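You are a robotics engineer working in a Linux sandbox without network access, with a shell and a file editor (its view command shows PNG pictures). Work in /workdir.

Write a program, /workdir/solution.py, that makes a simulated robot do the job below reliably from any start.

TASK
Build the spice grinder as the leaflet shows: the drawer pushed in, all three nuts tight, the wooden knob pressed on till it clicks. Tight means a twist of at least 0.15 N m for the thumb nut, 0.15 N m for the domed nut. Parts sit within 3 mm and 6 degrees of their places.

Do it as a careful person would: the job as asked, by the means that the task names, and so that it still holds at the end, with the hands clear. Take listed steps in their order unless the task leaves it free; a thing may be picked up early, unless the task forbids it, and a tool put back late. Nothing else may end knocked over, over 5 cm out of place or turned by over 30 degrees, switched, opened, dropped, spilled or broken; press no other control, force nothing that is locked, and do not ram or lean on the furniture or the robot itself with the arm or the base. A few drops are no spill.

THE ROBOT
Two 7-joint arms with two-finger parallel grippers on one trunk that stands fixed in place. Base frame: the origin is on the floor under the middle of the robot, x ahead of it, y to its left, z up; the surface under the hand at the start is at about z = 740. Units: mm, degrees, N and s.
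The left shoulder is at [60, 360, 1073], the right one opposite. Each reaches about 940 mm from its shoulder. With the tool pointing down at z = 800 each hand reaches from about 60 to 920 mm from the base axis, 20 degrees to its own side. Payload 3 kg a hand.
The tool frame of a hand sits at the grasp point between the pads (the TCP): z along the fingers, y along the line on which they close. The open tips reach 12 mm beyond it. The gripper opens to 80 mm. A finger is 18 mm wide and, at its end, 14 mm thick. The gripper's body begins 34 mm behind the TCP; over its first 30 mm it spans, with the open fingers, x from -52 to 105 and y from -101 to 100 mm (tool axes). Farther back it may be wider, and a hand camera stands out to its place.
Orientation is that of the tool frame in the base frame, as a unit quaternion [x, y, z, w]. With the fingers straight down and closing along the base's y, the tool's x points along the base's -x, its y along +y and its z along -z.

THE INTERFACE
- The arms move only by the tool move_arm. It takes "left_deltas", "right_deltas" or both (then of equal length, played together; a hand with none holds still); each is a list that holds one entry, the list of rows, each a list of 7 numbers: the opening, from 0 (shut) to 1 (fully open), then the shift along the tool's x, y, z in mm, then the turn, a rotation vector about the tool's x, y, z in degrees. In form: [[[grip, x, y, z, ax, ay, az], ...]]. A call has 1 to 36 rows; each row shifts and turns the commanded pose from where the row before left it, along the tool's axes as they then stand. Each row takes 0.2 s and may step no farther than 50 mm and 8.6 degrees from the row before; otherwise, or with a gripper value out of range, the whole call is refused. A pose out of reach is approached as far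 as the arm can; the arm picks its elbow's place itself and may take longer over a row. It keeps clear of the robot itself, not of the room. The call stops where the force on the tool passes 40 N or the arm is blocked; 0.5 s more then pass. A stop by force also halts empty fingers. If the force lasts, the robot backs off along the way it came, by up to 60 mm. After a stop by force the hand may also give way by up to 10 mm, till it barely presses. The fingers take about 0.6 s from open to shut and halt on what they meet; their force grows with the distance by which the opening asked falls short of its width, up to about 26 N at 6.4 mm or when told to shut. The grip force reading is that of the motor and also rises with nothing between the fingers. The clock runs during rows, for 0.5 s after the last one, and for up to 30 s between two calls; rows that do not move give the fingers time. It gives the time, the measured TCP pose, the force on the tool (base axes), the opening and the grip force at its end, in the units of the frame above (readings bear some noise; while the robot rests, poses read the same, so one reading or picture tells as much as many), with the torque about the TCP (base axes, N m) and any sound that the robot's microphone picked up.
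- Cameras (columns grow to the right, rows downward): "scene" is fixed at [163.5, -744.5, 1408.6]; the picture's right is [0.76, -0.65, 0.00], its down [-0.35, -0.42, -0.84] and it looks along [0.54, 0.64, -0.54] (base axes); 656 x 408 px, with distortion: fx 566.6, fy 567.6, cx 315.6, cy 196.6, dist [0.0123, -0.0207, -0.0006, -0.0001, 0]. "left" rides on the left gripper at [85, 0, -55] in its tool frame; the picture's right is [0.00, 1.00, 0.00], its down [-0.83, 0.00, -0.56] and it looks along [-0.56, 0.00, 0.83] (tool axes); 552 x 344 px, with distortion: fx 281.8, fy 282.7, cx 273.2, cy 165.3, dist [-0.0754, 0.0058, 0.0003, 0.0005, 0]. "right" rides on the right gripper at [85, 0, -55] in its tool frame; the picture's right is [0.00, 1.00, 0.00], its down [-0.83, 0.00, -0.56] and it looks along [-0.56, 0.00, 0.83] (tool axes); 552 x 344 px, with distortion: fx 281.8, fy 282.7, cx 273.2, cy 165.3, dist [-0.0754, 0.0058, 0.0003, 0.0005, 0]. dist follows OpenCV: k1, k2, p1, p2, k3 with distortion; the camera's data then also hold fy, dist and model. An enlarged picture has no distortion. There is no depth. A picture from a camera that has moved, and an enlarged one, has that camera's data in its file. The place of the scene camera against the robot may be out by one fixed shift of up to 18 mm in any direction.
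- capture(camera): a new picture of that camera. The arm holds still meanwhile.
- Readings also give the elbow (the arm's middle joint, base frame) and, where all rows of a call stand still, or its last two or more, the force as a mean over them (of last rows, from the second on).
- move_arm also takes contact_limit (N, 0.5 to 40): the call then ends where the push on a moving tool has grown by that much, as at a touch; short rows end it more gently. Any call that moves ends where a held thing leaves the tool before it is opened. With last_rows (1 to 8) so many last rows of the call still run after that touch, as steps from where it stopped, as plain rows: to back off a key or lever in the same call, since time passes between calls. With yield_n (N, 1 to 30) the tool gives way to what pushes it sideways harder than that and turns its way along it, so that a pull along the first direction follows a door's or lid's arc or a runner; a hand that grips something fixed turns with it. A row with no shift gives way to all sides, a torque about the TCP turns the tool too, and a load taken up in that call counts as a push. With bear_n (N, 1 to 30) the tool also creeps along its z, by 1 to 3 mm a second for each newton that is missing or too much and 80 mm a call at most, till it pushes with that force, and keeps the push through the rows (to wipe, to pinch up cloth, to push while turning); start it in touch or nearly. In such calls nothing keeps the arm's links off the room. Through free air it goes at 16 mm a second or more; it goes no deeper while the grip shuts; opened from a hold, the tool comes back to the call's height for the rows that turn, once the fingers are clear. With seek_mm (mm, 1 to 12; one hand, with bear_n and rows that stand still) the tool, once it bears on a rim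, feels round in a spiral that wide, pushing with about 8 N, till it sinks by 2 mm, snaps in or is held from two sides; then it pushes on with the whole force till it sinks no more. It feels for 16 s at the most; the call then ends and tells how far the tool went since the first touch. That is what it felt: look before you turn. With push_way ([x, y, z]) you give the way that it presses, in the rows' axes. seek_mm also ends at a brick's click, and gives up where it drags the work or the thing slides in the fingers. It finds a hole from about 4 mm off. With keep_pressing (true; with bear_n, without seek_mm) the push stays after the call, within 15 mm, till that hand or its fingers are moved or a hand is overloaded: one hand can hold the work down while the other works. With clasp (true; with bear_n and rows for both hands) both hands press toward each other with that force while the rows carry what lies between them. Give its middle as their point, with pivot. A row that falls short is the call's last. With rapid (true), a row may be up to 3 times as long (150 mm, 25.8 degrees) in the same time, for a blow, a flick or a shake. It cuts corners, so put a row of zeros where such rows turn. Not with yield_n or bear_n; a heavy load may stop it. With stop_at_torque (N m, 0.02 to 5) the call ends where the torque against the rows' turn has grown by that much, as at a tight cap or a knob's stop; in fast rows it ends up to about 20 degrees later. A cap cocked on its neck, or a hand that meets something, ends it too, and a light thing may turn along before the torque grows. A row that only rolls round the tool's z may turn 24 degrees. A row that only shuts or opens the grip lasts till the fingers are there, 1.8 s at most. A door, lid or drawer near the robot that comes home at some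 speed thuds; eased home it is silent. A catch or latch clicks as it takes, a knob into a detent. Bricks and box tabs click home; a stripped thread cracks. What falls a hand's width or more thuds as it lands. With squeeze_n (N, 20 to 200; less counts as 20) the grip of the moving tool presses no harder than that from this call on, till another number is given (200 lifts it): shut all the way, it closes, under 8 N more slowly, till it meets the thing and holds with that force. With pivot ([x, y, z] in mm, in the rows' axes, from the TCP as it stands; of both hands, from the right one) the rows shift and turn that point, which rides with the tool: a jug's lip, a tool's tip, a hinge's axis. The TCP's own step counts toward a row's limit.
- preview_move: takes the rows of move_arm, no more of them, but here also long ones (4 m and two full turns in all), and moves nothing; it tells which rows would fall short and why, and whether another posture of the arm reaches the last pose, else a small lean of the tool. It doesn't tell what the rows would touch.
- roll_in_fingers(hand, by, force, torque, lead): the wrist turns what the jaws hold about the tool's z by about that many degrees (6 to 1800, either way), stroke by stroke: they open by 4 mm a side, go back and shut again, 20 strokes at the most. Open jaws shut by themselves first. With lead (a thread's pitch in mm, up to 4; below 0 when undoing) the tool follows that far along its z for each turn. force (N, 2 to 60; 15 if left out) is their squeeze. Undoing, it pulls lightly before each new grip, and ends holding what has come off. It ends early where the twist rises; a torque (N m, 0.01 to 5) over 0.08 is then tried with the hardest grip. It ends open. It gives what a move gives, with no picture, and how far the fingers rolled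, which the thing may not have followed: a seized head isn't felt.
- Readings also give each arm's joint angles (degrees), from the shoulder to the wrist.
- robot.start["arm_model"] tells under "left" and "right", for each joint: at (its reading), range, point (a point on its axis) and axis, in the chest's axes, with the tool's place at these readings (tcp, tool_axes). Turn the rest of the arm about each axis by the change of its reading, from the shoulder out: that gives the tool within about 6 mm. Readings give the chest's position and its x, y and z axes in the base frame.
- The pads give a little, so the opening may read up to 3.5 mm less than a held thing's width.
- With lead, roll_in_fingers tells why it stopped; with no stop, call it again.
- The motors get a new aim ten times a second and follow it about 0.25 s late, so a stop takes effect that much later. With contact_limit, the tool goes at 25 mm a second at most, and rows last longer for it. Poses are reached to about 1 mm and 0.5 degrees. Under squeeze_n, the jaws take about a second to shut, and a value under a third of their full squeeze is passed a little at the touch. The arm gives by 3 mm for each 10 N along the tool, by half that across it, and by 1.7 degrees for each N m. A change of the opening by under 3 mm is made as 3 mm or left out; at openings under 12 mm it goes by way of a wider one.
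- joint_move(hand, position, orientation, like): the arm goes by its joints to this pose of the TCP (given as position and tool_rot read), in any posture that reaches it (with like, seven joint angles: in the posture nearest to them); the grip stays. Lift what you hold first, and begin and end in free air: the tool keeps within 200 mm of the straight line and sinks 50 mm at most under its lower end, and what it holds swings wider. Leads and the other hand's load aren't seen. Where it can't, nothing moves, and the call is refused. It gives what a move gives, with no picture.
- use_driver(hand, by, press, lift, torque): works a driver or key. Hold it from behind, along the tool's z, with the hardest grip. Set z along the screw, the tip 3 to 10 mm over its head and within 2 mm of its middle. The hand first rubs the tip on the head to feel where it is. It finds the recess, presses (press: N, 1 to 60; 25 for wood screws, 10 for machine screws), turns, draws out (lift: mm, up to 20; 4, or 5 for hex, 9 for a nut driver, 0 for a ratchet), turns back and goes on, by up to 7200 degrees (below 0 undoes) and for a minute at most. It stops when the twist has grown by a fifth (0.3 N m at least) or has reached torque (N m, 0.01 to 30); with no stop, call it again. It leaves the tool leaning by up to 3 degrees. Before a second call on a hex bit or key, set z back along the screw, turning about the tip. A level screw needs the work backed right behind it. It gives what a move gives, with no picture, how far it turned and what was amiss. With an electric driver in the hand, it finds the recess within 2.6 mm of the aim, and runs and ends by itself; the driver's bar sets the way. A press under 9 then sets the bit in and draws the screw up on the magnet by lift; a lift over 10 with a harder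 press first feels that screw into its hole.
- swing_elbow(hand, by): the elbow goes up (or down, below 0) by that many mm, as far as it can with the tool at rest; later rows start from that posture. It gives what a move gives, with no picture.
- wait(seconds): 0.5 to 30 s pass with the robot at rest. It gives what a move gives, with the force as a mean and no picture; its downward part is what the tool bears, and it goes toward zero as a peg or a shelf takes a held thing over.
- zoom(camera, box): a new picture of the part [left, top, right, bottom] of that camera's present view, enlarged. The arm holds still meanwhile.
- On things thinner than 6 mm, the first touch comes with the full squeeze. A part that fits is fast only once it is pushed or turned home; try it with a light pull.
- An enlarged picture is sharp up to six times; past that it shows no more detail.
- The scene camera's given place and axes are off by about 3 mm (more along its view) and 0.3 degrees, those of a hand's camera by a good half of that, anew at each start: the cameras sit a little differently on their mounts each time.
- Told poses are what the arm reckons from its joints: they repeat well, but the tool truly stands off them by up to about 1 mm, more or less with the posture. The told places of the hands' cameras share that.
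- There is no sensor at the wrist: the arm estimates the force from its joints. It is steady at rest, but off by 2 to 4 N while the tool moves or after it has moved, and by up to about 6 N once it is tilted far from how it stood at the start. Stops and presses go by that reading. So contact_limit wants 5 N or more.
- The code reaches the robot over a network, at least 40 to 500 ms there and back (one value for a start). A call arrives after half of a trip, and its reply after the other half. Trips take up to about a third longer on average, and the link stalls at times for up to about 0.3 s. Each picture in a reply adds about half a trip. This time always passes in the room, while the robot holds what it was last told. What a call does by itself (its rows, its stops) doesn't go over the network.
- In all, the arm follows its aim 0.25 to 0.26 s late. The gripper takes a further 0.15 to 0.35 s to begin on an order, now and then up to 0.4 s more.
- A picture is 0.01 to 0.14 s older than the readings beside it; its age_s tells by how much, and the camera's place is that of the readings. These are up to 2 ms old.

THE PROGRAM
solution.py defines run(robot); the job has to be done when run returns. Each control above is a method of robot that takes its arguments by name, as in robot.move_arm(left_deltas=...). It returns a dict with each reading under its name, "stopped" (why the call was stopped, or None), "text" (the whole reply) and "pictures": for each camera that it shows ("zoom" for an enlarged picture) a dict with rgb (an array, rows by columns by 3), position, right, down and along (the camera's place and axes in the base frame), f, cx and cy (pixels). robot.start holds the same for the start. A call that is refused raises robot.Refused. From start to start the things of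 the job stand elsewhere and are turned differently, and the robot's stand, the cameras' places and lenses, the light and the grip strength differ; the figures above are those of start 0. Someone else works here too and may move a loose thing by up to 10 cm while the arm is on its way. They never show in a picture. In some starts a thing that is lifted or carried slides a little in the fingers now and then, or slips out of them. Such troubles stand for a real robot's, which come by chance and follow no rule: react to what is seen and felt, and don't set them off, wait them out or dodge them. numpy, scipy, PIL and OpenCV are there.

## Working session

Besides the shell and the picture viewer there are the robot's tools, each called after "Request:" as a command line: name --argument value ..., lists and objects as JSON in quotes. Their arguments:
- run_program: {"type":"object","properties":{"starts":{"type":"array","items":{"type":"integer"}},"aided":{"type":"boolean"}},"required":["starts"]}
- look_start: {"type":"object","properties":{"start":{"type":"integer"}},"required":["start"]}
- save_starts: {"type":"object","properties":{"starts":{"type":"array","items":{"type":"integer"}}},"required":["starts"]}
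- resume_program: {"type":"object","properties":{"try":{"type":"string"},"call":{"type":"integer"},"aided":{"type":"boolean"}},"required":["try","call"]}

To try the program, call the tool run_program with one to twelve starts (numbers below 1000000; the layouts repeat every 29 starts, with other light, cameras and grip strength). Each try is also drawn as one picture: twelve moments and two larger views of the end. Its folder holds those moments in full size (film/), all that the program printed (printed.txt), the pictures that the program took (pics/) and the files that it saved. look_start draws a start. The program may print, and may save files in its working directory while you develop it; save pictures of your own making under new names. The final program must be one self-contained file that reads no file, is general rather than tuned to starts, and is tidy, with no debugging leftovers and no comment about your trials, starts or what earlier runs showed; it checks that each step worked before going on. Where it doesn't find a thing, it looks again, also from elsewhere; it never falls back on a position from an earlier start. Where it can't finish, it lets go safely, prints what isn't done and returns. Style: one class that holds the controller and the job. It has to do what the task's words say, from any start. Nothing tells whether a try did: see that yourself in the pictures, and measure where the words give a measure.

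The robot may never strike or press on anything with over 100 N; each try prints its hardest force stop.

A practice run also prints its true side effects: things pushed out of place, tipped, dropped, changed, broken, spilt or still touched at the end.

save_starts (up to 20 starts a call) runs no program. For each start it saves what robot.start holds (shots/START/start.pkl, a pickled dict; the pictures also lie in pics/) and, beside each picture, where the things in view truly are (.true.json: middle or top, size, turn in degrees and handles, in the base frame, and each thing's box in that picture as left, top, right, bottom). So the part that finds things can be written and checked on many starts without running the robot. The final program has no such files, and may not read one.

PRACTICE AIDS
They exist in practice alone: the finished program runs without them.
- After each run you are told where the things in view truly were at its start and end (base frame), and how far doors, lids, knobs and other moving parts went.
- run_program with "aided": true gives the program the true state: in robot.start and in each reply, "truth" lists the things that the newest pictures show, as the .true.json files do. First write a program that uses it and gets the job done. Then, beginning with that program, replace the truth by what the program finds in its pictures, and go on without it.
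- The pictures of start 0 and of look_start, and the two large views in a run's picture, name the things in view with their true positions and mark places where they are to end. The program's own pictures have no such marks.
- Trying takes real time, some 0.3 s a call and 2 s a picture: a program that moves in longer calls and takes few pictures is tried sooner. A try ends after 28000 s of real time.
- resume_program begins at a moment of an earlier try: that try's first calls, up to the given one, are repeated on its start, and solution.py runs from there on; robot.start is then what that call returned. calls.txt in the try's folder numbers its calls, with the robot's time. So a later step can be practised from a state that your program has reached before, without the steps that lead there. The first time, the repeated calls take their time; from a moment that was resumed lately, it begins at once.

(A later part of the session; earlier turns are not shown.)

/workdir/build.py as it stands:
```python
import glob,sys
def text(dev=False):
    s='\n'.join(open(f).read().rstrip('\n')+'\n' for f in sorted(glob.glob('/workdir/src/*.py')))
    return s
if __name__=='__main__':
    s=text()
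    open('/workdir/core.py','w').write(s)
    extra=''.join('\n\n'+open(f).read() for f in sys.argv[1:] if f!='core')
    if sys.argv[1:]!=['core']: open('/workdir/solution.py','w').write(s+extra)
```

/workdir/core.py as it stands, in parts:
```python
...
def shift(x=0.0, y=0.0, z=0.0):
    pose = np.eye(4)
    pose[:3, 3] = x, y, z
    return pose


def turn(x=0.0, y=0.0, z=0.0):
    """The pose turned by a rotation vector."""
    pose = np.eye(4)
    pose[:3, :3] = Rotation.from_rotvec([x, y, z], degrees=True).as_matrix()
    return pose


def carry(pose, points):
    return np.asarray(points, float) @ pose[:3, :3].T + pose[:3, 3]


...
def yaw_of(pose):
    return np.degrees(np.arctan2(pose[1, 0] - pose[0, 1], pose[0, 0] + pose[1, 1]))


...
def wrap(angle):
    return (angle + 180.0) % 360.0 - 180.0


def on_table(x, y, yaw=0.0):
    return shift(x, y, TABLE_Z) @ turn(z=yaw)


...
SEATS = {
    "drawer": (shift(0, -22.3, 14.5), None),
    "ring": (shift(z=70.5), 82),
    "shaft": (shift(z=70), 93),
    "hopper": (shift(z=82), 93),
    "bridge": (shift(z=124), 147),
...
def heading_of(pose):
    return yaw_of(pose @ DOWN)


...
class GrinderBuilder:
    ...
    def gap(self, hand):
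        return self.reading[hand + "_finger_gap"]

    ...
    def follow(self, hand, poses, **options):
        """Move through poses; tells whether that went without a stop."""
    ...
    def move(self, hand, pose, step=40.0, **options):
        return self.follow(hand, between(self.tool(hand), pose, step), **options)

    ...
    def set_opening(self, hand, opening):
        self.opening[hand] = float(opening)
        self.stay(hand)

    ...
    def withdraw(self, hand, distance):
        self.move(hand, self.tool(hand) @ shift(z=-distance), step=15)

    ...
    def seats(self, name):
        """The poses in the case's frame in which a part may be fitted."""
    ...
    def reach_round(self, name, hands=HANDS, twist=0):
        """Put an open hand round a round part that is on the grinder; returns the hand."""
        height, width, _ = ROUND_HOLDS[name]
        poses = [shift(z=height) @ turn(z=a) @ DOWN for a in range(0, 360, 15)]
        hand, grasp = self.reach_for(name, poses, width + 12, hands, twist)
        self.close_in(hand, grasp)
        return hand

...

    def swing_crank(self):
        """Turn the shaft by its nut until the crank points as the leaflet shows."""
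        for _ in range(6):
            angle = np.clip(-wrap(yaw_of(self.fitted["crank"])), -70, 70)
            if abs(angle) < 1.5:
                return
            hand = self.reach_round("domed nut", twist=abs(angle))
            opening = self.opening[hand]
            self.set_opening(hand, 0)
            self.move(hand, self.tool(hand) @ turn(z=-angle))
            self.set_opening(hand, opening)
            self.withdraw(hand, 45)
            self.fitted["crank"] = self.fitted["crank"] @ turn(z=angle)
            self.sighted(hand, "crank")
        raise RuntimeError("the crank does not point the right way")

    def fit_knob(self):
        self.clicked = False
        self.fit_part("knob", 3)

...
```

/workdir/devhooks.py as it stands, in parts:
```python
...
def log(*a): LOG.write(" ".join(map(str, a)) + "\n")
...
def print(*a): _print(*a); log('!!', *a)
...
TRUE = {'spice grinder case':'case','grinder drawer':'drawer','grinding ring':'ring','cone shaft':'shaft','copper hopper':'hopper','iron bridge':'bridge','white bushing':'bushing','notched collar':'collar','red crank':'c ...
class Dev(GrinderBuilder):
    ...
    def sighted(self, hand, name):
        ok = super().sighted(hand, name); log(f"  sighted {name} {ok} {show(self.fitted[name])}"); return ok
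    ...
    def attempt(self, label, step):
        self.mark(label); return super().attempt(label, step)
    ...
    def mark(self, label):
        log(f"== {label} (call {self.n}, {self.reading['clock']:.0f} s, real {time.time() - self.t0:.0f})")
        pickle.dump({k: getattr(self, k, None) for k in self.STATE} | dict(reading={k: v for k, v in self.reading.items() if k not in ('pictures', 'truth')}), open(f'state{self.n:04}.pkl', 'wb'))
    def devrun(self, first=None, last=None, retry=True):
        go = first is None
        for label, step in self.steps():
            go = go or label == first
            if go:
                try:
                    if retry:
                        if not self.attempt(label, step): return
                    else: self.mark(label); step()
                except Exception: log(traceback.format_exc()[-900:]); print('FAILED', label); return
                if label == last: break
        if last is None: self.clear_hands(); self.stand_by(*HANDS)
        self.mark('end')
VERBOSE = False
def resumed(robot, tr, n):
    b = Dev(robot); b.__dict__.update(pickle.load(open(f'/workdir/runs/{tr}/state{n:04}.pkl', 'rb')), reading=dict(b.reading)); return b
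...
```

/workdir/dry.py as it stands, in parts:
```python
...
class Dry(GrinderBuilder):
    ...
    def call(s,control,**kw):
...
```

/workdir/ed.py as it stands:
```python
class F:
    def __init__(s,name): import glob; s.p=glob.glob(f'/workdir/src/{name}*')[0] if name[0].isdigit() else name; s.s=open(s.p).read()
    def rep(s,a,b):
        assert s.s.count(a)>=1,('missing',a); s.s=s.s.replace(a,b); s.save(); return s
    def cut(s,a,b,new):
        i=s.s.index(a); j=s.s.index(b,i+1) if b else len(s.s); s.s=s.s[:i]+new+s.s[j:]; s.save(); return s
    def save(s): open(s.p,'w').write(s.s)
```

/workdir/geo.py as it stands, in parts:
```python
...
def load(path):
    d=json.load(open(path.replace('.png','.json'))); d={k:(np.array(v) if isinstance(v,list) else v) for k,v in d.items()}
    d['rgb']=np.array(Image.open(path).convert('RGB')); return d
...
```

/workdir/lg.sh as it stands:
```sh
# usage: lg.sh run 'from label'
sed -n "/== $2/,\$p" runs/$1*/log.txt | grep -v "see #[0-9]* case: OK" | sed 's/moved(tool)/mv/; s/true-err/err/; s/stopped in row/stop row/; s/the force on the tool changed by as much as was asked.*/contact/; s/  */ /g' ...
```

```bash
cd /workdir && export OMP_NUM_THREADS=1; python - <<'E'
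from ed import F
F('70').cut('    def swing_crank(self):','    def fit_knob','''    def swing_crank(self):
        """By its nut, set the shaft upright and turn it until the crank points as the leaflet shows."""
        for _ in range(6):
            angle = np.clip(-wrap(yaw_of(self.fitted["crank"])), -70, 70)
            hand = self.reach_round("domed nut", twist=abs(angle))
            opening, tool = self.opening[hand], self.tool(hand)
            self.set_opening(hand, 0)
            self.move(hand, shift(*(self.loose["case"] - tool)[:2, 3]) @ tool @ turn(z=-angle))
            self.set_opening(hand, opening)
            self.withdraw(hand, 45)
            self.fitted["crank"] = SEATS["crank"][0] @ turn(z=yaw_of(self.fitted["crank"]) + angle)
            if "knob" in self.fitted:
                self.fitted["knob"] = self.seats("knob")[0]
            if self.sighted(hand, "crank") and abs(yaw_of(self.fitted["crank"])) < 2:
                return
        raise RuntimeError("the crank does not point the right way")

''')
F('devhooks.py').rep('''        self.mark('end')
''','''        self.mark('end'); self.audit()
    def audit(self):
        T = self.call('capture', camera='scene').get('truth') or []
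        C = [t for t in T if t['name'] == 'spice grinder case']
        if not C: return
        case = on_table(*C[0]['centre'][:2], C[0]['yaw']); out = []
        for t in T:
            n = TRUE.get(t['name'])
            if n and n != 'case':
                c = carry(inv(case), t['centre']); k = n if n != 'thumb nut' else 'first thumb nut' if c[0] > 0 else 'second thumb nut'
                e = c - carry(SEATS[k][0], (44 * (n == 'crank'), 0, t['size'][2] / 2))
                out.append(f"{n[:5]} {e.round(1).tolist()} t{t['tilt']}" + (f" y{wrap(t['yaw'] - C[0]['yaw']):.0f}" if n in ('crank', 'drawer') else ''))
        log('AUDIT', '; '.join(out))
''').rep("if not self.attempt(label, step): return","if not self.attempt(label, step): return self.audit()")
E
python dry.py 8 12 | cut -c1-200; python build.py devhooks.py
```

```text
8 OK 17s 277 drawer:l>[721, 440]@-105 case:l>[620, 40]@-105 ring:l[0, -10]>[740, 380] second nut:r[0, -10]>[600, -120] domed nut:r[0, 40]>[740, -100] knob:r[0, -20]>[540, -220]
12 OK 21s 269 drawer:r>[501, -361]@-135 knob:l[0, -20]>[460, -80] case:l>[620, 40]@-135 ring:l[0, -20]>[740, 200] crank:r>[529, -269]@-45
```

Request:
run_program --starts '[0,2,3,4,5,6,7,8,9,10]' --aided true

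```text
start 0: the program ran to its end; ended at 506 s after 264 calls; force stops 0; side effects: none; picture: runs/035_start0/film.png
truly, at the start (base frame, mm): spice grinder case middle [726.0, 45.0, 813.0], turned 67.0 degrees; grinder drawer middle [537.0, 155.0, 762.0], turned -121.0 degrees; grinding ring middle [503.0, 8.0, 751.0], turned -130.0 degrees; cone shaft middle [743.0, 229.0, 791.0], turned -116.0 degrees; copper hopper middle [515.0, 315.0, 761.0], turned 106.0 degrees; iron bridge middle [758.0, -213.0, 754.0], turned -84.0 degrees; white bushing middle [811.0, -134.0, 747.0], turned -85.0 degrees; notched collar middle [528.0, -116.0, 744.0], turned 111.0 degrees; red crank middle [574.0, -133.0, 758.0], turned 7.0 degrees; thumb nut middle [526.0, -266.0, 747.0], turned 1.0 degrees; thumb nut middle [693.0, -366.0, 747.0], turned -23.0 degrees; domed nut middle [593.0, 26.0, 749.0], turned -48.0 degrees; wooden knob middle [417.0, -63.0, 754.0], turned 151.0 degrees; grinder parts rest middle [730.0, -217.0, 745.0], turned -84.0 degrees
truly, at the end (base frame, mm): spice grinder case middle [659.0, -1.0, 813.0], turned -168.0 degrees; grinder drawer middle [655.0, 21.0, 776.0], turned -168.0 degrees; grinding ring middle [659.0, 0.0, 821.0], turned -169.0 degrees; cone shaft middle [659.0, -1.0, 861.0], turned -120.0 degrees; copper hopper middle [660.0, 0.0, 843.0], turned 103.0 degrees; iron bridge middle [659.0, -1.0, 868.0], turned -168.0 degrees; white bushing middle [811.0, -134.0, 747.0], turned -85.0 degrees; notched collar middle [528.0, -116.0, 744.0], turned 111.0 degrees; red crank middle [574.0, -133.0, 758.0], turned 7.0 degrees; thumb nut middle [601.0, -13.0, 880.0], turned -71.0 degrees; thumb nut middle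 [693.0, -366.0, 747.0], turned -23.0 degrees; domed nut middle [440.0, -160.0, 749.0], turned -77.0 degrees; wooden knob middle [417.0, -63.0, 754.0], turned 151.0 degrees; grinder parts rest middle [730.0, -217.0, 745.0], turned -84.0 degrees
case: there is no room to work on the case
second thumb nut: the right hand fell short
second thumb nut: the right hand fell short
second thumb nut: the right hand fell short
second thumb nut: the right hand fell short
second thumb nut: the right hand fell short
second thumb nut: the right hand fell short
second thumb nut: the right hand fell short
second thumb nut: the right hand fell short

start 2: the program ran to its end; ended at 1685 s after 617 calls; force stops 0; side effects: none; picture: runs/035_start2/film.png
truly, at the start (base frame, mm): spice grinder case middle [669.0, 47.0, 813.0], turned -88.0 degrees; grinder drawer middle [835.0, 28.0, 762.0], turned -154.0 degrees; grinding ring middle [683.0, 217.0, 751.0], turned 140.0 degrees; cone shaft middle [776.0, 317.0, 791.0], turned -78.0 degrees; copper hopper middle [643.0, 406.0, 761.0], turned -63.0 degrees; iron bridge middle [758.0, -156.0, 754.0], turned -98.0 degrees; white bushing middle [442.0, 148.0, 747.0], turned -54.0 degrees; notched collar middle [514.0, -270.0, 744.0], turned -155.0 degrees; red crank middle [407.0, -101.0, 752.0], turned 118.0 degrees; thumb nut middle [486.0, 8.0, 747.0], turned 109.0 degrees; thumb nut middle [490.0, 91.0, 747.0], turned 153.0 degrees; domed nut middle [542.0, -13.0, 749.0], turned 172.0 degrees; wooden knob middle [599.0, -81.0, 754.0], turned -130.0 degrees; grinder parts rest middle [730.0, -152.0, 745.0], turned -98.0 degrees; leaflet middle [949.0, -279.0, 873.0], turned -90.0 degrees
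truly, at the end (base frame, mm): spice grinder case middle [668.0, 44.0, 813.0], turned -90.0 degrees; grinder drawer middle [646.0, 44.0, 776.0], turned -90.0 degrees; grinding ring middle [668.0, 45.0, 821.0], turned 150.0 degrees; cone shaft middle [668.0, 44.0, 862.0], turned 82.0 degrees; copper hopper middle [667.0, 46.0, 843.0], turned -87.0 degrees; iron bridge middle [668.0, 44.0, 868.0], turned -90.0 degrees; white bushing middle [668.0, 44.0, 873.0], turned -135.0 degrees; notched collar middle [668.0, 43.0, 885.0], turned -160.0 degrees; red crank middle [669.0, -1.0, 902.0], turned -89.0 degrees; thumb nut middle [668.0, -16.0, 879.0], turned 25.0 degrees; thumb nut middle [667.0, 104.0, 879.0], turned -87.0 degrees; domed nut middle [668.0, 42.0, 909.0], turned -44.0 degrees; wooden knob middle [669.0, -46.0, 915.0], turned -79.0 degrees
case: the domed nut is not where it was
second thumb nut: the second thumb nut slipped out of the fingers

start 3: the program ran to its end; ended at 527 s after 319 calls; force stops 0; side effects: none; picture: runs/035_start3/film.png
truly, at the start (base frame, mm): spice grinder case middle [743.0, -95.0, 813.0], turned -15.0 degrees; grinder drawer middle [527.0, 96.0, 762.0], turned 97.0 degrees; grinding ring middle [817.0, 58.0, 751.0], turned -45.0 degrees; cone shaft middle [768.0, 184.0, 791.0], turned -70.0 degrees; copper hopper middle [490.0, 254.0, 761.0], turned -151.0 degrees; iron bridge middle [746.0, -309.0, 754.0], turned -94.0 degrees; white bushing middle [523.0, -98.0, 747.0], turned 58.0 degrees; notched collar middle [506.0, -355.0, 744.0], turned -166.0 degrees; red crank middle [481.0, -3.0, 752.0], turned -170.0 degrees; thumb nut middle [564.0, -229.0, 747.0], turned 87.0 degrees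; thumb nut middle [569.0, -45.0, 747.0], turned -72.0 degrees; domed nut middle [691.0, -219.0, 749.0], turned 96.0 degrees; wooden knob middle [584.0, -295.0, 754.0], turned -51.0 degrees; grinder parts rest middle [718.0, -307.0, 745.0], turned -94.0 degrees
truly, at the end (base frame, mm): spice grinder case middle [703.0, -40.0, 813.0], turned -161.0 degrees; grinder drawer middle [695.0, -19.0, 776.0], turned -161.0 degrees; grinding ring middle [702.0, -40.0, 821.0], turned 20.0 degrees; cone shaft middle [702.0, -40.0, 861.0], turned -72.0 degrees; copper hopper middle [703.0, -39.0, 843.0], turned -147.0 degrees; iron bridge middle [559.0, 159.0, 744.0], turned -180.0 degrees; white bushing middle [523.0, -98.0, 747.0], turned 58.0 degrees; notched collar middle [506.0, -355.0, 744.0], turned -166.0 degrees; red crank middle [481.0, -3.0, 752.0], turned -170.0 degrees; thumb nut middle [564.0, -229.0, 747.0], turned 87.0 degrees; thumb nut middle [569.0, -45.0, 747.0], turned -72.0 degrees; domed nut middle [691.0, -219.0, 749.0], turned 96.0 degrees; wooden knob middle [584.0, -295.0, 754.0], turned -51.0 degrees; grinder parts rest middle [718.0, -307.0, 745.0], turned -94.0 degrees
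ring: the ring is not where it was
bridge: the case is not where it was
bridge: the bridge is out of reach
bridge: the bridge is out of reach
bridge: the bridge is out of reach
bridge: the bridge is out of reach
bridge: the bridge is out of reach
bridge: the bridge is out of reach
bridge: the bridge is out of reach

start 4: the program ran to its end; ended at 529 s after 234 calls; force stops 0; side effects: none; picture: runs/035_start4/film.png
truly, at the start (base frame, mm): spice grinder case middle [828.0, 62.0, 813.0], turned -23.0 degrees; grinder drawer middle [602.0, 101.0, 762.0], turned -106.0 degrees; grinding ring middle [766.0, -79.0, 751.0], turned 175.0 degrees; cone shaft middle [783.0, 221.0, 791.0], turned -101.0 degrees; copper hopper middle [660.0, 252.0, 761.0], turned -158.0 degrees; iron bridge middle [733.0, -284.0, 754.0], turned -110.0 degrees; white bushing middle [445.0, 95.0, 747.0], turned 152.0 degrees; notched collar middle [560.0, -285.0, 744.0], turned -103.0 degrees; red crank middle [621.0, -462.0, 752.0], turned 129.0 degrees; thumb nut middle [514.0, -140.0, 747.0], turned 179.0 degrees; thumb nut middle [732.0, -174.0, 747.0], turned 62.0 degrees; domed nut middle [563.0, -48.0, 749.0], turned -19.0 degrees; wooden knob middle [447.0, -191.0, 754.0], turned -63.0 degrees; grinder parts rest middle [707.0, -275.0, 745.0], turned -110.0 degrees
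truly, at the end (base frame, mm): spice grinder case middle [684.0, 54.0, 813.0], turned -87.0 degrees; grinder drawer middle [661.0, 52.0, 776.0], turned -87.0 degrees; grinding ring middle [683.0, 54.0, 821.0], turned 133.0 degrees; cone shaft middle [683.0, 54.0, 861.0], turned -98.0 degrees; copper hopper middle [684.0, 54.0, 843.0], turned 176.0 degrees; iron bridge middle [684.0, 55.0, 868.0], turned -87.0 degrees; white bushing middle [445.0, 95.0, 747.0], turned 152.0 degrees; notched collar middle [560.0, -285.0, 744.0], turned -103.0 degrees; red crank middle [621.0, -462.0, 752.0], turned 129.0 degrees; thumb nut middle [687.0, -6.0, 879.0], turned 97.0 degrees; thumb nut middle [732.0, -174.0, 747.0], turned 62.0 degrees; domed nut middle [563.0, -48.0, 749.0], turned -19.0 degrees; wooden knob middle [447.0, -191.0, 754.0], turned -63.0 degrees; grinder parts rest middle [707.0, -275.0, 745.0], turned -110.0 degrees
second thumb nut: row 1 steps farther than a row can; nothing moved
second thumb nut: the right hand fell short
second thumb nut: the right hand fell short
second thumb nut: the right hand fell short
second thumb nut: the right hand fell short
second thumb nut: the right hand fell short
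second thumb nut: the right hand fell short
second thumb nut: the right hand fell short

start 5: the program ran to its end; ended at 632 s after 300 calls; force stops 0; side effects: none; picture: runs/035_start5/film.png
truly, at the start (base frame, mm): spice grinder case middle [454.0, 95.0, 813.0], turned 7.0 degrees; grinder drawer middle [708.0, 167.0, 762.0], turned -71.0 degrees; grinding ring middle [679.0, -9.0, 751.0], turned 70.0 degrees; cone shaft middle [847.0, 282.0, 791.0], turned -86.0 degrees; copper hopper middle [572.0, 435.0, 761.0], turned 156.0 degrees; iron bridge middle [740.0, -136.0, 754.0], turned -81.0 degrees; white bushing middle [504.0, -167.0, 747.0], turned 141.0 degrees; notched collar middle [600.0, -30.0, 744.0], turned -132.0 degrees; red crank middle [463.0, -61.0, 752.0], turned -158.0 degrees; thumb nut middle [766.0, -15.0, 747.0], turned -141.0 degrees; thumb nut middle [739.0, -284.0, 747.0], turned -145.0 degrees; domed nut middle [585.0, -123.0, 749.0], turned 70.0 degrees; wooden knob middle [670.0, -254.0, 754.0], turned -31.0 degrees; grinder parts rest middle [712.0, -140.0, 745.0], turned -81.0 degrees; leaflet middle [944.0, -284.0, 873.0], turned -75.0 degrees
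truly, at the end (base frame, mm): spice grinder case middle [558.0, 101.0, 813.0], turned -56.0 degrees; grinder drawer middle [540.0, 88.0, 776.0], turned -56.0 degrees; grinding ring middle [558.0, 100.0, 821.0], turned -45.0 degrees; cone shaft middle [558.0, 100.0, 861.0], turned -81.0 degrees; copper hopper middle [559.0, 100.0, 843.0], turned 160.0 degrees; iron bridge middle [559.0, 101.0, 868.0], turned 124.0 degrees; white bushing middle [504.0, -167.0, 747.0], turned 141.0 degrees; notched collar middle [600.0, -30.0, 744.0], turned -132.0 degrees; red crank middle [443.0, -280.0, 752.0], turned -180.0 degrees; thumb nut middle [766.0, -15.0, 747.0], turned -141.0 degrees; thumb nut middle [592.0, 51.0, 880.0], turned 116.0 degrees; domed nut middle [585.0, -123.0, 749.0], turned 70.0 degrees; wooden knob middle [670.0, -254.0, 754.0], turned -31.0 degrees; grinder parts rest middle [712.0, -140.0, 745.0], turned -81.0 degrees
case: the drawer is not where it was
second thumb nut: the right hand fell short
second thumb nut: the right hand fell short
second thumb nut: the right hand fell short
second thumb nut: the right hand fell short
second thumb nut: the right hand fell short
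second thumb nut: the right hand fell short
second thumb nut: the right hand fell short
second thumb nut: the right hand fell short

start 6: the program ran to its end; ended at 779 s after 360 calls; force stops 1, the hardest at 40 N; side effects: none; picture: runs/035_start6/film.png
truly, at the start (base frame, mm): spice grinder case middle [526.0, 133.0, 813.0], turned 178.0 degrees; grinder drawer middle [889.0, 80.0, 762.0], turned -104.0 degrees; grinding ring middle [675.0, -63.0, 751.0], turned 136.0 degrees; cone shaft middle [722.0, 243.0, 791.0], turned -69.0 degrees; copper hopper middle [593.0, 352.0, 761.0], turned 9.0 degrees; iron bridge middle [775.0, -215.0, 754.0], turned -102.0 degrees; white bushing middle [781.0, 48.0, 747.0], turned -52.0 degrees; notched collar middle [590.0, -5.0, 744.0], turned -31.0 degrees; red crank middle [574.0, -163.0, 752.0], turned 55.0 degrees; thumb nut middle [603.0, -420.0, 747.0], turned -163.0 degrees; thumb nut middle [749.0, 98.0, 747.0], turned -175.0 degrees; domed nut middle [671.0, 16.0, 749.0], turned 79.0 degrees; wooden knob middle [638.0, -344.0, 754.0], turned 14.0 degrees; grinder parts rest middle [748.0, -209.0, 745.0], turned -102.0 degrees
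truly, at the end (base frame, mm): spice grinder case middle [559.0, 62.0, 813.0], turned -125.0 degrees; grinder drawer middle [541.0, 75.0, 776.0], turned -125.0 degrees; grinding ring middle [558.0, 62.0, 821.0], turned 145.0 degrees; cone shaft middle [559.0, 63.0, 861.0], turned -78.0 degrees; copper hopper middle [558.0, 63.0, 843.0], turned 4.0 degrees; iron bridge middle [559.0, 62.0, 868.0], turned -125.0 degrees; white bushing middle [781.0, 48.0, 747.0], turned -52.0 degrees; notched collar middle [500.0, -101.0, 744.0], turned -90.0 degrees; red crank middle [574.0, -163.0, 752.0], turned 55.0 degrees; thumb nut middle [524.0, 13.0, 880.0], turned -159.0 degrees; thumb nut middle [749.0, 98.0, 747.0], turned -175.0 degrees; domed nut middle [671.0, 16.0, 749.0], turned 79.0 degrees; wooden knob middle [638.0, -344.0, 754.0], turned 14.0 degrees; grinder parts rest middle [747.0, -209.0, 745.0], turned -102.0 degrees
case: the case was held up on its way
drawer: the drawer slipped out of the fingers
first thumb nut: the first thumb nut is out of reach
first thumb nut: the first thumb nut is out of reach
first thumb nut: the first thumb nut slipped out of the fingers
second thumb nut: the right hand fell short
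second thumb nut: the right hand fell short
second thumb nut: the right hand fell short
second thumb nut: the right hand fell short
second thumb nut: the right hand fell short
second thumb nut: the right hand fell short
second thumb nut: the right hand fell short
second thumb nut: the right hand fell short

start 7: the program ran to its end; ended at 1671 s after 737 calls; force stops 0; side effects: none; picture: runs/035_start7/film.png
truly, at the start (base frame, mm): spice grinder case middle [783.0, 105.0, 813.0], turned 9.0 degrees; grinder drawer middle [655.0, 288.0, 762.0], turned -91.0 degrees; grinding ring middle [752.0, 500.0, 751.0], turned -45.0 degrees; cone shaft middle [897.0, 236.0, 791.0], turned -101.0 degrees; copper hopper middle [495.0, 337.0, 761.0], turned -167.0 degrees; iron bridge middle [821.0, -128.0, 754.0], turned -98.0 degrees; white bushing middle [647.0, 128.0, 747.0], turned -52.0 degrees; notched collar middle [689.0, -29.0, 744.0], turned 72.0 degrees; red crank middle [500.0, 117.0, 752.0], turned 153.0 degrees; thumb nut middle [700.0, -293.0, 747.0], turned 36.0 degrees; thumb nut middle [616.0, -169.0, 747.0], turned 90.0 degrees; domed nut middle [664.0, 67.0, 749.0], turned -151.0 degrees; wooden knob middle [617.0, -57.0, 754.0], turned 54.0 degrees
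truly, at the end (base frame, mm): spice grinder case middle [706.0, 103.0, 813.0], turned 0.0 degrees; grinder drawer middle [706.0, 81.0, 776.0], turned 0.0 degrees; grinding ring middle [705.0, 104.0, 821.0], turned -89.0 degrees; cone shaft middle [706.0, 103.0, 862.0], turned 170.0 degrees; copper hopper middle [705.0, 105.0, 843.0], turned -169.0 degrees; iron bridge middle [705.0, 103.0, 868.0], turned 180.0 degrees; notched collar middle [706.0, 103.0, 886.0], turned -15.0 degrees; red crank middle [750.0, 102.0, 902.0], turned -1.0 degrees; thumb nut middle [646.0, 104.0, 879.0], turned -69.0 degrees; thumb nut middle [766.0, 103.0, 879.0], turned 167.0 degrees; domed nut middle [707.0, 103.0, 909.0], turned -2.0 degrees; wooden knob middle [795.0, 101.0, 916.0], turned -10.0 degrees
case: the bushing slipped out of the fingers
ring: the ring slipped out of the fingers
ring: the ring is not where it was
crank: the crank slipped out of the fingers

start 8: the program ran to its end; ended at 572 s after 287 calls; force stops 0; side effects: none; picture: runs/035_start8/film.png
truly, at the start (base frame, mm): spice grinder case middle [755.0, 59.0, 813.0], turned -1.0 degrees; grinder drawer middle [560.0, 97.0, 762.0], turned 123.0 degrees; grinding ring middle [881.0, 346.0, 751.0], turned -97.0 degrees; cone shaft middle [719.0, 261.0, 791.0], turned -112.0 degrees; copper hopper middle [573.0, 299.0, 761.0], turned 141.0 degrees; iron bridge middle [772.0, -236.0, 754.0], turned -107.0 degrees; white bushing middle [710.0, -73.0, 747.0], turned -55.0 degrees; notched collar middle [508.0, -149.0, 744.0], turned -40.0 degrees; red crank middle [432.0, -196.0, 752.0], turned -99.0 degrees; thumb nut middle [791.0, -85.0, 747.0], turned -144.0 degrees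; thumb nut middle [598.0, -85.0, 747.0], turned -130.0 degrees; domed nut middle [893.0, -108.0, 749.0], turned -51.0 degrees; wooden knob middle [642.0, -218.0, 754.0], turned 114.0 degrees; grinder parts rest middle [745.0, -227.0, 745.0], turned -107.0 degrees; leaflet middle [960.0, -362.0, 873.0], turned -91.0 degrees
truly, at the end (base frame, mm): spice grinder case middle [619.0, 39.0, 813.0], turned -100.0 degrees; grinder drawer middle [597.0, 43.0, 776.0], turned -100.0 degrees; grinding ring middle [618.0, 39.0, 821.0], turned -47.0 degrees; cone shaft middle [619.0, 39.0, 861.0], turned -108.0 degrees; copper hopper middle [617.0, 40.0, 843.0], turned 164.0 degrees; iron bridge middle [618.0, 39.0, 868.0], turned -100.0 degrees; white bushing middle [587.0, -139.0, 747.0], turned -79.0 degrees; notched collar middle [508.0, -149.0, 744.0], turned -40.0 degrees; red crank middle [432.0, -196.0, 752.0], turned -99.0 degrees; thumb nut middle [608.0, -20.0, 880.0], turned -163.0 degrees; thumb nut middle [598.0, -85.0, 747.0], turned -130.0 degrees; domed nut middle [893.0, -108.0, 749.0], turned -51.0 degrees; wooden knob middle [642.0, -218.0, 754.0], turned 114.0 degrees; grinder parts rest middle [745.0, -227.0, 745.0], turned -107.0 degrees
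case: the bushing slipped out of the fingers
second thumb nut: the right hand fell short
second thumb nut: the right hand fell short
second thumb nut: the right hand fell short
second thumb nut: the right hand fell short
second thumb nut: the right hand fell short
second thumb nut: the right hand fell short
second thumb nut: the right hand fell short
second thumb nut: the right hand fell short

start 9: the program ran to its end; ended at 1049 s after 454 calls; force stops 0; side effects: none; picture: runs/035_start9/film.png
truly, at the start (base frame, mm): spice grinder case middle [888.0, 46.0, 813.0], turned 59.0 degrees; grinder drawer middle [694.0, 4.0, 762.0], turned -4.0 degrees; grinding ring middle [452.0, -6.0, 751.0], turned -169.0 degrees; cone shaft middle [738.0, 270.0, 791.0], turned -72.0 degrees; copper hopper middle [511.0, 257.0, 761.0], turned 42.0 degrees; iron bridge middle [749.0, -258.0, 754.0], turned -83.0 degrees; white bushing middle [816.0, -286.0, 747.0], turned 31.0 degrees; notched collar middle [672.0, -137.0, 744.0], turned -76.0 degrees; red crank middle [768.0, -128.0, 752.0], turned 35.0 degrees; thumb nut middle [652.0, -391.0, 747.0], turned 119.0 degrees; thumb nut middle [610.0, -112.0, 747.0], turned 163.0 degrees; domed nut middle [850.0, -201.0, 749.0], turned -9.0 degrees; wooden knob middle [474.0, -307.0, 754.0], turned -170.0 degrees; grinder parts rest middle [721.0, -261.0, 745.0], turned -83.0 degrees
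truly, at the end (base frame, mm): spice grinder case middle [641.0, 19.0, 813.0], turned 13.0 degrees; grinder drawer middle [647.0, -3.0, 776.0], turned 13.0 degrees; grinding ring middle [640.0, 18.0, 821.0], turned 160.0 degrees; cone shaft middle [640.0, 18.0, 861.0], turned -74.0 degrees; copper hopper middle [641.0, 18.0, 843.0], turned 40.0 degrees; iron bridge middle [641.0, 18.0, 868.0], turned 13.0 degrees; white bushing middle [640.0, 18.0, 874.0], turned 44.0 degrees; notched collar middle [672.0, -136.0, 744.0], turned -76.0 degrees; red crank middle [768.0, -128.0, 752.0], turned 35.0 degrees; thumb nut middle [700.0, 32.0, 879.0], turned -155.0 degrees; thumb nut middle [583.0, 5.0, 879.0], turned 10.0 degrees; domed nut middle [850.0, -201.0, 749.0], turned -9.0 degrees; wooden knob middle [474.0, -307.0, 754.0], turned -170.0 degrees; grinder parts rest middle [721.0, -261.0, 745.0], turned -83.0 degrees
collar: the collar slipped out of the fingers
collar: the collar is out of reach
collar: the collar is out of reach
collar: the collar is out of reach
collar: the collar is out of reach
collar: the collar is out of reach
collar: the collar is out of reach
collar: the collar is out of reach

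start 10: the program ran to its end; ended at 399 s after 124 calls; force stops 0; side effects: none; picture: runs/035_start10/film.png
truly, at the start (base frame, mm): spice grinder case middle [661.0, -20.0, 813.0], turned 76.0 degrees; grinder drawer middle [512.0, 222.0, 762.0], turned 19.0 degrees; grinding ring middle [794.0, -32.0, 751.0], turned -107.0 degrees; cone shaft middle [694.0, 117.0, 791.0], turned -75.0 degrees; copper hopper middle [681.0, 301.0, 761.0], turned 91.0 degrees; iron bridge middle [736.0, -300.0, 754.0], turned -90.0 degrees; white bushing middle [674.0, -219.0, 747.0], turned -160.0 degrees; notched collar middle [578.0, -158.0, 744.0], turned -107.0 degrees; red crank middle [548.0, -239.0, 752.0], turned 0.0 degrees; thumb nut middle [517.0, 78.0, 747.0], turned -150.0 degrees; thumb nut middle [676.0, -146.0, 747.0], turned 56.0 degrees; domed nut middle [819.0, -242.0, 749.0], turned 24.0 degrees; wooden knob middle [612.0, -300.0, 754.0], turned 149.0 degrees; grinder parts rest middle [708.0, -300.0, 745.0], turned -90.0 degrees
truly, at the end (base frame, mm): spice grinder case middle [619.0, 4.0, 813.0], turned -3.0 degrees; grinder drawer middle [512.0, 222.0, 762.0], turned 19.0 degrees; grinding ring middle [794.0, -32.0, 751.0], turned -107.0 degrees; cone shaft middle [694.0, 117.0, 791.0], turned -75.0 degrees; copper hopper middle [681.0, 301.0, 761.0], turned 91.0 degrees; iron bridge middle [736.0, -300.0, 754.0], turned -90.0 degrees; white bushing middle [674.0, -219.0, 747.0], turned -160.0 degrees; notched collar middle [578.0, -158.0, 744.0], turned -107.0 degrees; red crank middle [548.0, -239.0, 752.0], turned 0.0 degrees; thumb nut middle [517.0, 78.0, 747.0], turned -150.0 degrees; thumb nut middle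 [676.0, -146.0, 747.0], turned 56.0 degrees; domed nut middle [819.0, -242.0, 749.0], turned 24.0 degrees; wooden knob middle [612.0, -300.0, 754.0], turned 149.0 degrees; grinder parts rest middle [708.0, -300.0, 745.0], turned -90.0 degrees
case: the case is not where it was
case: there is no room to work on the case
case: there is no room to work on the case
case: there is no room to work on the case
case: there is no room to work on the case
case: there is no room to work on the case
case: there is no room to work on the case
case: there is no room to work on the case
```

```bash
cd /workdir && grep -h AUDIT runs/035_start[27]/log.txt; sh lg.sh 035_start4 "run down" 220 | head -24; grep -n "" runs/035_start4/calls.txt | sed -n 170,184p | cut -c1-200
```

```text
AUDIT drawe [-0.0, 0.3, -1.0] t0 y0; ring [-1.0, 0.0, -0.5] t0; shaft [0.0, 0.0, 0.5] t2; hoppe [-2.0, -1.0, 0.0] t0; bridg [0.0, 0.0, 0.0] t0; bushi [0.0, 0.0, -0.5] t0; colla [1.0, 0.0, -0.5] t0; crank [1.0, 1.0, -0.5] t2 y1; thumb [0.0, 0.0, 0.0] t0; thumb [-0.0, -1.0, 0.0] t0; domed [2.0, 0.0, -0.5] t2; knob [0.0, 1.0, -1.5] t2
AUDIT drawe [0.0, 0.3, -1.0] t0 y0; ring [-1.0, 1.0, -0.5] t0; shaft [0.0, 0.0, 0.5] t1; hoppe [-1.0, 2.0, 0.0] t0; bridg [-1.0, 0.0, 0.0] t0; bushi [0.0, 0.0, 0.5] t0; colla [0.0, 0.0, 0.5] t0; crank [0.0, -1.0, -0.5] t1 y-1; thumb [0.0, 1.0, 0.0] t0; thumb [0.0, 0.0, 0.0] t0; domed [1.0, 0.0, -0.5] t1; knob [-1.0, -2.0, -0.5] t1
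== run down (call 195, 322 s, real 282)
 see #198 first thumb nut: OK q0.73 c0.82 [686.62 -2.48 877.09] y93.43 t0.65 mv [ 1.27 -0.13 0.43] [ 0.05 -0.61 0. ] err [-0.46 0.52 -0.91] yaw -89.0 tilt 0
 sighted first thumb nut True [ 60.12 -1.27 137.57] y180.00 t0.62
 #201 331s r {'contact_limit': 10} p[686.7, -3.0, 891.3] F[-0.6, -0.9, 0.3] gap 35.4 
 #202 392s r {'by': 1800, 'force': 15, 'torque': 0.2, 'lead': 1.0} p[686.3, -2.8, 887.1] F[-1.0, 0.3, -0.6] gap 37.4 fingers rolled: 990.0 | strokes: 7
 #203 463s r {'by': 954.0000000000002, 'force': 15, 'torque': 0.2, 'lead': 1.0} p[685.8, -4.6, 884.3] F[-1.8, -0.2, -0.9] gap 37.2 fingers rolled: 881.0 | strokes: 7
 #204 479s r {'by': 73.00000000000023, 'force': 15, 'torque': 0.2, 'lead': 1.0} p[684.8, -6.3, 884.5] F[-1.8, 0.7, -0.5] gap 36.6 fingers rolled: 73.0 | strokes: 3
 #205 482s r {} p[685.0, -5.8, 884.2] F[-2.0, -0.3, 0.5] gap 36.6 right hand out of reach, approached as far as the arm can: row 8 (row 8: joint 7 at its end (1 is at the shoulder); short by 0.0 mm and 6.0 degrees)
 see #208 first thumb nut: OK q0.77 c0.74 [686.84 -6.18 871.62] y92.65 t0.39 mv [ 0.57 1.44 -0.46] [ 0.37 -0.58 0.02] err [-0.16 -0.13 -0.38] yaw 97.0 tilt 0
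 sighted first thumb nut True [ 60.46 0.24 132.49] y179.98 t0.34
== second thumb nut (call 208, 483 s, real 379)
 pick second thumb nut right at [ 732. -174. 754.] heading 0 lean [-0. 0. 0.]
 #209 485s r {} p[683.0, -6.3, 940.9] F[-1.1, 0.0, -0.8] gap 36.6 right hand out of reach, approached as far as the arm can: row 1 (row 1: joint 7 at its end (1 is at the shoulder); short by 11.0 mm and 0.0 degrees)
!! second thumb nut: row 1 steps farther than a row can; nothing moved
== RECOVER (call 209, 485 s, real 379)
 #211 488s r {} p[682.1, -5.9, 964.1] F[-0.5, -0.8, -0.1] gap 45.6 right hand out of reach, approached as far as the arm can: row 3 (row 3: joint 7 at its end (1 is at the shoulder); short by 10.0 mm and 0.0 degrees)
 #214 495s r {} p[681.9, -5.8, 980.2] F[-0.3, -1.2, 0.5] gap 80.1 right hand out of reach, approached as far as the arm can: row 1 (row 1: joint 7 at its end (1 is at the shoulder); short by 12.0 mm and 0.0 degrees)
!! second thumb nut: the right hand fell short
== RECOVER (call 214, 495 s, real 383)
 #217 501s r {} p[681.2, -4.9, 992.7] F[-0.9, 0.0, 1.7] gap 80.1 right hand out of reach, approached as far as the arm can: row 1 (row 1: joint 7 at its end (1 is at the shoulder); short by 28.0 mm and 0.0 degrees)
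!! second thumb nut: the right hand fell short
== RECOVER (call 217, 501 s, real 384)
 #220 506s r {} p[681.2, -4.9, 1003.3] F[-1.4, -0.5, -0.8] gap 80.1 right hand out of reach, approached as far as the arm can: row 1 (row 1: joint 7 at its end (1 is at the shoulder); short by 16.0 mm and 0.0 degrees)
!! second thumb nut: the right hand fell short
170:170 293.0 s move_arm
171:171 294.6 s move_arm
172:172 296.1 s move_arm
173:173 296.2 s capture
174:174 296.6 s zoom
175:175 300.3 s move_arm
176:176 300.4 s capture
177:177 302.5 s move_arm
178:178 302.6 s zoom
179:179 303.6 s move_arm
180:180 305.9 s move_arm
181:181 307.3 s move_arm
182:182 308.8 s move_arm
183:183 313.1 s move_arm
184:184 313.3 s capture
```

```bash
cd /workdir && export OMP_NUM_THREADS=1; python - <<'E'
import pickle,glob,numpy as np
from dv import *
for f in sorted(glob.glob('runs/035_start4/state*.pkl'))[-12:-5]:
    s=pickle.load(open(f,'rb')); r=s['reading']; P=np.eye(4); P[:3,:3]=Rotation.from_quat(r['right_tool_rot']).as_matrix()
    print(f[-8:],r['right_joint angles'],r['right_position'],round(heading_of(P)),r['right_elbow'])
for n in range(195,209):
    try: v=pickle.load(open(f'runs/035_start4/v{n:04}.pkl','rb')); print(n,v['hand'],heading_of(v['tool']))
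    except OSError: pass
print(s['arms']['right']['range'],s['arms']['left']['range'])
E
```

```text
0127.pkl [2.4, -26.3, -20.6, 130.3, -9.4, 74.7, -13.9] [453.4, -519.6, 1161.3] 0 [-10.0, -392.1, 1389.8]
0149.pkl [2.4, -26.3, -20.6, 130.3, -9.4, 74.7, -13.9] [453.3, -519.5, 1161.4] 0 [-10.0, -392.1, 1389.8]
0174.pkl [33.6, 42.4, -2.3, 77.9, 1.7, 59.8, -62.0] [684.2, 27.9, 921.8] 93 [289.9, -210.9, 1250.9]
0195.pkl [24.5, 38.6, 7.0, 82.1, -5.4, 59.7, -60.0] [686.1, -2.4, 937.9] 93 [293.9, -243.2, 1269.0]
0208.pkl [77.9, 88.1, -95.9, 80.5, 89.7, 95.1, 118.5] [683.3, -6.8, 929.3] -121 [206.0, -69.2, 1091.9]
0209.pkl [77.8, 87.0, -96.4, 80.1, 88.8, 95.7, 118.7] [683.0, -6.3, 940.9] -121 [206.9, -68.9, 1097.9]
0214.pkl [76.3, 88.0, -102.5, 78.4, 91.2, 101.7, 118.7] [681.9, -5.8, 980.2] -121 [213.1, -73.1, 1102.0]
195 right 92.59286002077741
197 right 2.978709453102799
198 right 2.978709453102799
207 right -121.17836074626562
208 right -121.17836074626562
[[-164.  164.]
 [ -99.   99.]
 [-164.  164.]
 [   6.  174.]
 [-164.  164.]
 [ -33.  179.]
 [-209.  119.]] [[-164.  164.]
 [ -99.   99.]
 [-164.  164.]
 [   6.  174.]
 [-164.  164.]
 [ -33.  179.]
 [-209.  119.]]
```

```bash
cd /workdir && grep -n -A14 "def roll" src_v1/70_job.py; grep -n "joint angles" src_v1/*.py; sh lg.sh 034_start4 "run down" 250 | grep "#" | grep -v see | head -8;  sh lg.sh 035_start7 "run down" 250 | grep "#" | grep -v see | head -8
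```

```text
422:    def roll(self, hand, degrees):
423-        """Spin a nut down lightly, until the twist rises or it has gone so far."""
424-        wrist, reply = self.reading[hand + "_joint angles"][6], dict(stopped=None)
425-        while degrees > 60 and not reply["stopped"]:
426-            reply = self.call("roll_in_fingers", hand=hand, by=min(degrees, 1800), force=15,
427-                              torque=0.2, lead=1.0)
428-            degrees -= max(reply["fingers rolled"], 300)
429-        self.opening[hand] = self.gap(hand)
430-        back = np.linspace(0, wrist - self.reading[hand + "_joint angles"][6], 21)
431-        self.follow(hand, [self.tool(hand) @ turn(z=angle) for angle in back[1:]])
432-
433-    def wring(self, hand):
434-        """Turn a nut with the hardest grip. It is tight once its corners push the jaws apart."""
435-        middle, opening = self.tool(hand), self.opening[hand]
436-        for _ in range(4):
src_v1/50_arm.py:33:    """For rows of joint angles, how far the forearm keeps from the points and the table."""
src_v1/70_job.py:424:        wrist, reply = self.reading[hand + "_joint angles"][6], dict(stopped=None)
src_v1/70_job.py:430:        back = np.linspace(0, wrist - self.reading[hand + "_joint angles"][6], 21)
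 #276 412s l {'contact_limit': 10} p[686.8, -3.9, 892.6] F[-0.4, 0.1, -1.0] gap 35.0 
 #277 475s l {'by': 1800, 'force': 15, 'torque': 0.2, 'lead': 1.0} p[686.6, -4.5, 889.2] F[-1.1, -1.1, -0.8] gap 36.7 fingers rolled: 1150.0 | strokes: 7
 #278 532s l {'by': 794.0000000000002, 'force': 15, 'torque': 0.2, 'lead': 1.0} p[686.7, -4.7, 887.1] F[-0.8, 0.3, -2.1] gap 35.9 fingers rolled: 794.0 | strokes: 6
 #279 537s l {} p[686.9, -4.6, 886.9] F[-0.6, 0.4, -1.7] gap 35.9 left hand out of reach, approached as far as the arm can: row 17 (row 17: joint 7 at its end (1 is at the shoulder); short by 0.0 mm and 5.0 degrees)
 #283 540s l {} p[686.1, -2.7, 974.0] F[-0.8, 0.5, -1.9] gap 35.9 left hand out of reach, approached as far as the arm can: row 2 (row 2: joint 7 at its end (1 is at the shoulder); short by 42.0 mm and 7.0 degrees)
 #284 541s l {} p[686.5, -1.4, 986.9] F[-0.7, -1.0, -2.1] gap 35.9 left hand out of reach, approached as far as the arm can: row 1 (row 1: joint 7 at its end (1 is at the shoulder); short by 11.0 mm and 0.0 degrees)
 #285 542s l {} p[686.5, 0.0, 998.2] F[-0.8, -1.2, -2.2] gap 35.9 left hand out of reach, approached as far as the arm can: row 1 (row 1: joint 7 at its end (1 is at the shoulder); short by 22.0 mm and 0.0 degrees)
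 #286 543s l {} p[687.6, 1.8, 1008.6] F[-1.6, -0.5, -2.2] gap 35.9 left hand out of reach, approached as far as the arm can: row 1 (row 1: joint 7 at its end (1 is at the shoulder); short by 11.0 mm and 0.0 degrees)
 #340 587s l {'contact_limit': 10} p[761.7, 103.1, 893.6] F[0.6, 1.8, 1.0] gap 35.2 
 #343 654s l {'by': 1800, 'force': 15, 'torque': 0.2, 'lead': 1.0} p[763.6, 102.7, 890.9] F[0.1, 1.9, 0.9] gap 37.4 fingers rolled: 1130.0 | strokes: 7
 #344 714s l {'by': 814.0000000000002, 'force': 15, 'torque': 0.2, 'lead': 1.0} p[763.2, 102.9, 888.8] F[0.0, 0.4, -0.1] gap 37.4 fingers rolled: 814.0 | strokes: 6
 #355 736s r {'contact_limit': 10} p[698.9, -292.7, 753.9] F[-0.5, -0.2, -1.4] gap 40.0 
 #371 756s r {'contact_limit': 6} p[643.1, 101.6, 891.5] F[1.1, 2.1, -0.8] gap 22.6 stop row 6 (right hand): contact
 #381 766s r {'contact_limit': 10} p[642.8, 101.9, 893.3] F[-0.7, 2.2, -0.6] gap 34.6 
 #383 828s r {'by': 1800, 'force': 15, 'torque': 0.2, 'lead': 1.0} p[642.8, 101.5, 890.2] F[-0.3, 0.9, -1.6] gap 35.9 fingers rolled: 970.0 | strokes: 6
 #384 888s r {'by': 1800, 'force': 15, 'torque': 0.2, 'lead': 1.0} p[643.0, 102.0, 888.3] F[0.5, -0.7, -0.9] gap 34.8 fingers rolled: 900.0 | strokes: 6
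```

```bash
cd /workdir && cat > e1.py <<'E'
def run(robot):
    b=resumed(robot,'035_start4',195); h='right'; b.opening[h]=35.4
    def j(s): log(s,b.reading[h+'_joint angles'],round(heading_of(b.tool(h))),b.reading[h+'_elbow'])
    j('before')
    for by in (1800,954,73):
        r=b.call("roll_in_fingers", hand=h, by=by, force=15, torque=0.2, lead=1.0); j('rolled'); log(r['text'][-300:])
    b.opening[h]=b.gap(h)
    for k in range(4): b.follow(h,[b.tool(h)@turn(z=-8*i) for i in range(1,6)]); j('-40')
E
python build.py devhooks.py e1.py
```

```text
(no output)
```

Request:
resume_program --try "035_start4" --call 201 --aided true

```text
start 4: the program ran to its end; ended at 475 s after 7 calls; force stops 0; side effects: grinder bridge is still touched; picture: runs/036_start4/film.png
truly, at the start (base frame, mm): spice grinder case middle [828.0, 62.0, 813.0], turned -23.0 degrees; grinder drawer middle [602.0, 101.0, 762.0], turned -106.0 degrees; grinding ring middle [766.0, -79.0, 751.0], turned 175.0 degrees; cone shaft middle [783.0, 221.0, 791.0], turned -101.0 degrees; copper hopper middle [660.0, 252.0, 761.0], turned -158.0 degrees; iron bridge middle [733.0, -284.0, 754.0], turned -110.0 degrees; white bushing middle [445.0, 95.0, 747.0], turned 152.0 degrees; notched collar middle [560.0, -285.0, 744.0], turned -103.0 degrees; red crank middle [621.0, -462.0, 752.0], turned 129.0 degrees; thumb nut middle [514.0, -140.0, 747.0], turned 179.0 degrees; thumb nut middle [732.0, -174.0, 747.0], turned 62.0 degrees; domed nut middle [563.0, -48.0, 749.0], turned -19.0 degrees; wooden knob middle [447.0, -191.0, 754.0], turned -63.0 degrees; grinder parts rest middle [707.0, -275.0, 745.0], turned -110.0 degrees
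truly, at the end (base frame, mm): spice grinder case middle [683.0, 56.0, 813.0], turned -88.0 degrees; grinder drawer middle [661.0, 54.0, 776.0], turned -88.0 degrees; grinding ring middle [683.0, 56.0, 821.0], turned 133.0 degrees; cone shaft middle [683.0, 56.0, 861.0], turned -98.0 degrees; copper hopper middle [683.0, 56.0, 843.0], turned 176.0 degrees; iron bridge middle [683.0, 56.0, 868.0], turned -87.0 degrees; white bushing middle [445.0, 95.0, 747.0], turned 152.0 degrees; notched collar middle [560.0, -285.0, 744.0], turned -103.0 degrees; red crank middle [621.0, -462.0, 752.0], turned 129.0 degrees; thumb nut middle [686.0, -4.0, 880.0], turned -80.0 degrees; thumb nut middle [732.0, -174.0, 747.0], turned 62.0 degrees; domed nut middle [563.0, -48.0, 749.0], turned -19.0 degrees; wooden knob middle [447.0, -191.0, 754.0], turned -63.0 degrees; grinder parts rest middle [707.0, -275.0, 745.0], turned -110.0 degrees; leaflet middle [917.0, -376.0, 873.0], turned -95.0 degrees
```

```bash
cd /workdir && cut -c1-200 runs/036*/log.txt | grep -v "^chest\|^right_\|^left_"
```

```text
before [33.6, 42.0, -5.0, 83.4, 4.3, 54.9, 23.8] 4 [291.0, -215.2, 1253.0]
   #196 392s r {'by': 1800, 'force': 15, 'torque': 0.2, 'lead': 1.0} p[686.2, -3.1, 886.8] F[-1.7, 0.2, 0.2] gap 37.4  fingers rolled: 990.0 | strokes: 7
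rolled [40.2, 42.9, -13.6, 83.9, 11.8, 54.2, 110.3] -87 [282.1, -197.7, 1250.0]
.27, -0.32, -0.13]
fingers rolled: 990.0
strokes: 7
   #197 459s r {'by': 954, 'force': 15, 'torque': 0.2, 'lead': 1.0} p[685.4, -3.7, 884.4] F[-2.0, -0.6, -1.7] gap 36.9  fingers rolled: 712.0 | strokes: 6
rolled [19.2, 42.7, 13.3, 84.5, -11.0, 53.6, -24.5] 60 [312.0, -252.0, 1251.2]
0.01, -0.14, 0.04]
fingers rolled: 712.0
strokes: 6
   #198 467s r {'by': 73, 'force': 15, 'torque': 0.2, 'lead': 1.0} p[685.2, -3.4, 884.3] F[-1.3, -0.2, -0.3] gap 34.9  fingers rolled: 73.0 | strokes: 2
rolled [29.5, 42.0, 0.2, 84.4, -0.3, 53.3, 42.5] -13 [297.0, -225.0, 1252.8]
 [-0.26, -0.15, -0.02]
fingers rolled: 73.0
strokes: 2
-40 [23.9, 42.2, 7.4, 84.4, -6.3, 53.5, 5.8] 27 [305.1, -239.8, 1251.9]
-40 [18.2, 42.9, 14.6, 84.4, -12.2, 53.8, -31.2] 67 [313.8, -255.0, 1249.9]
-40 [12.9, 44.2, 21.5, 84.0, -18.2, 54.8, -67.7] 107 [322.0, -269.1, 1245.9]
-40 [7.9, 45.9, 28.4, 83.8, -24.3, 55.9, -104.8] 147 [329.1, -283.0, 1241.0]
```

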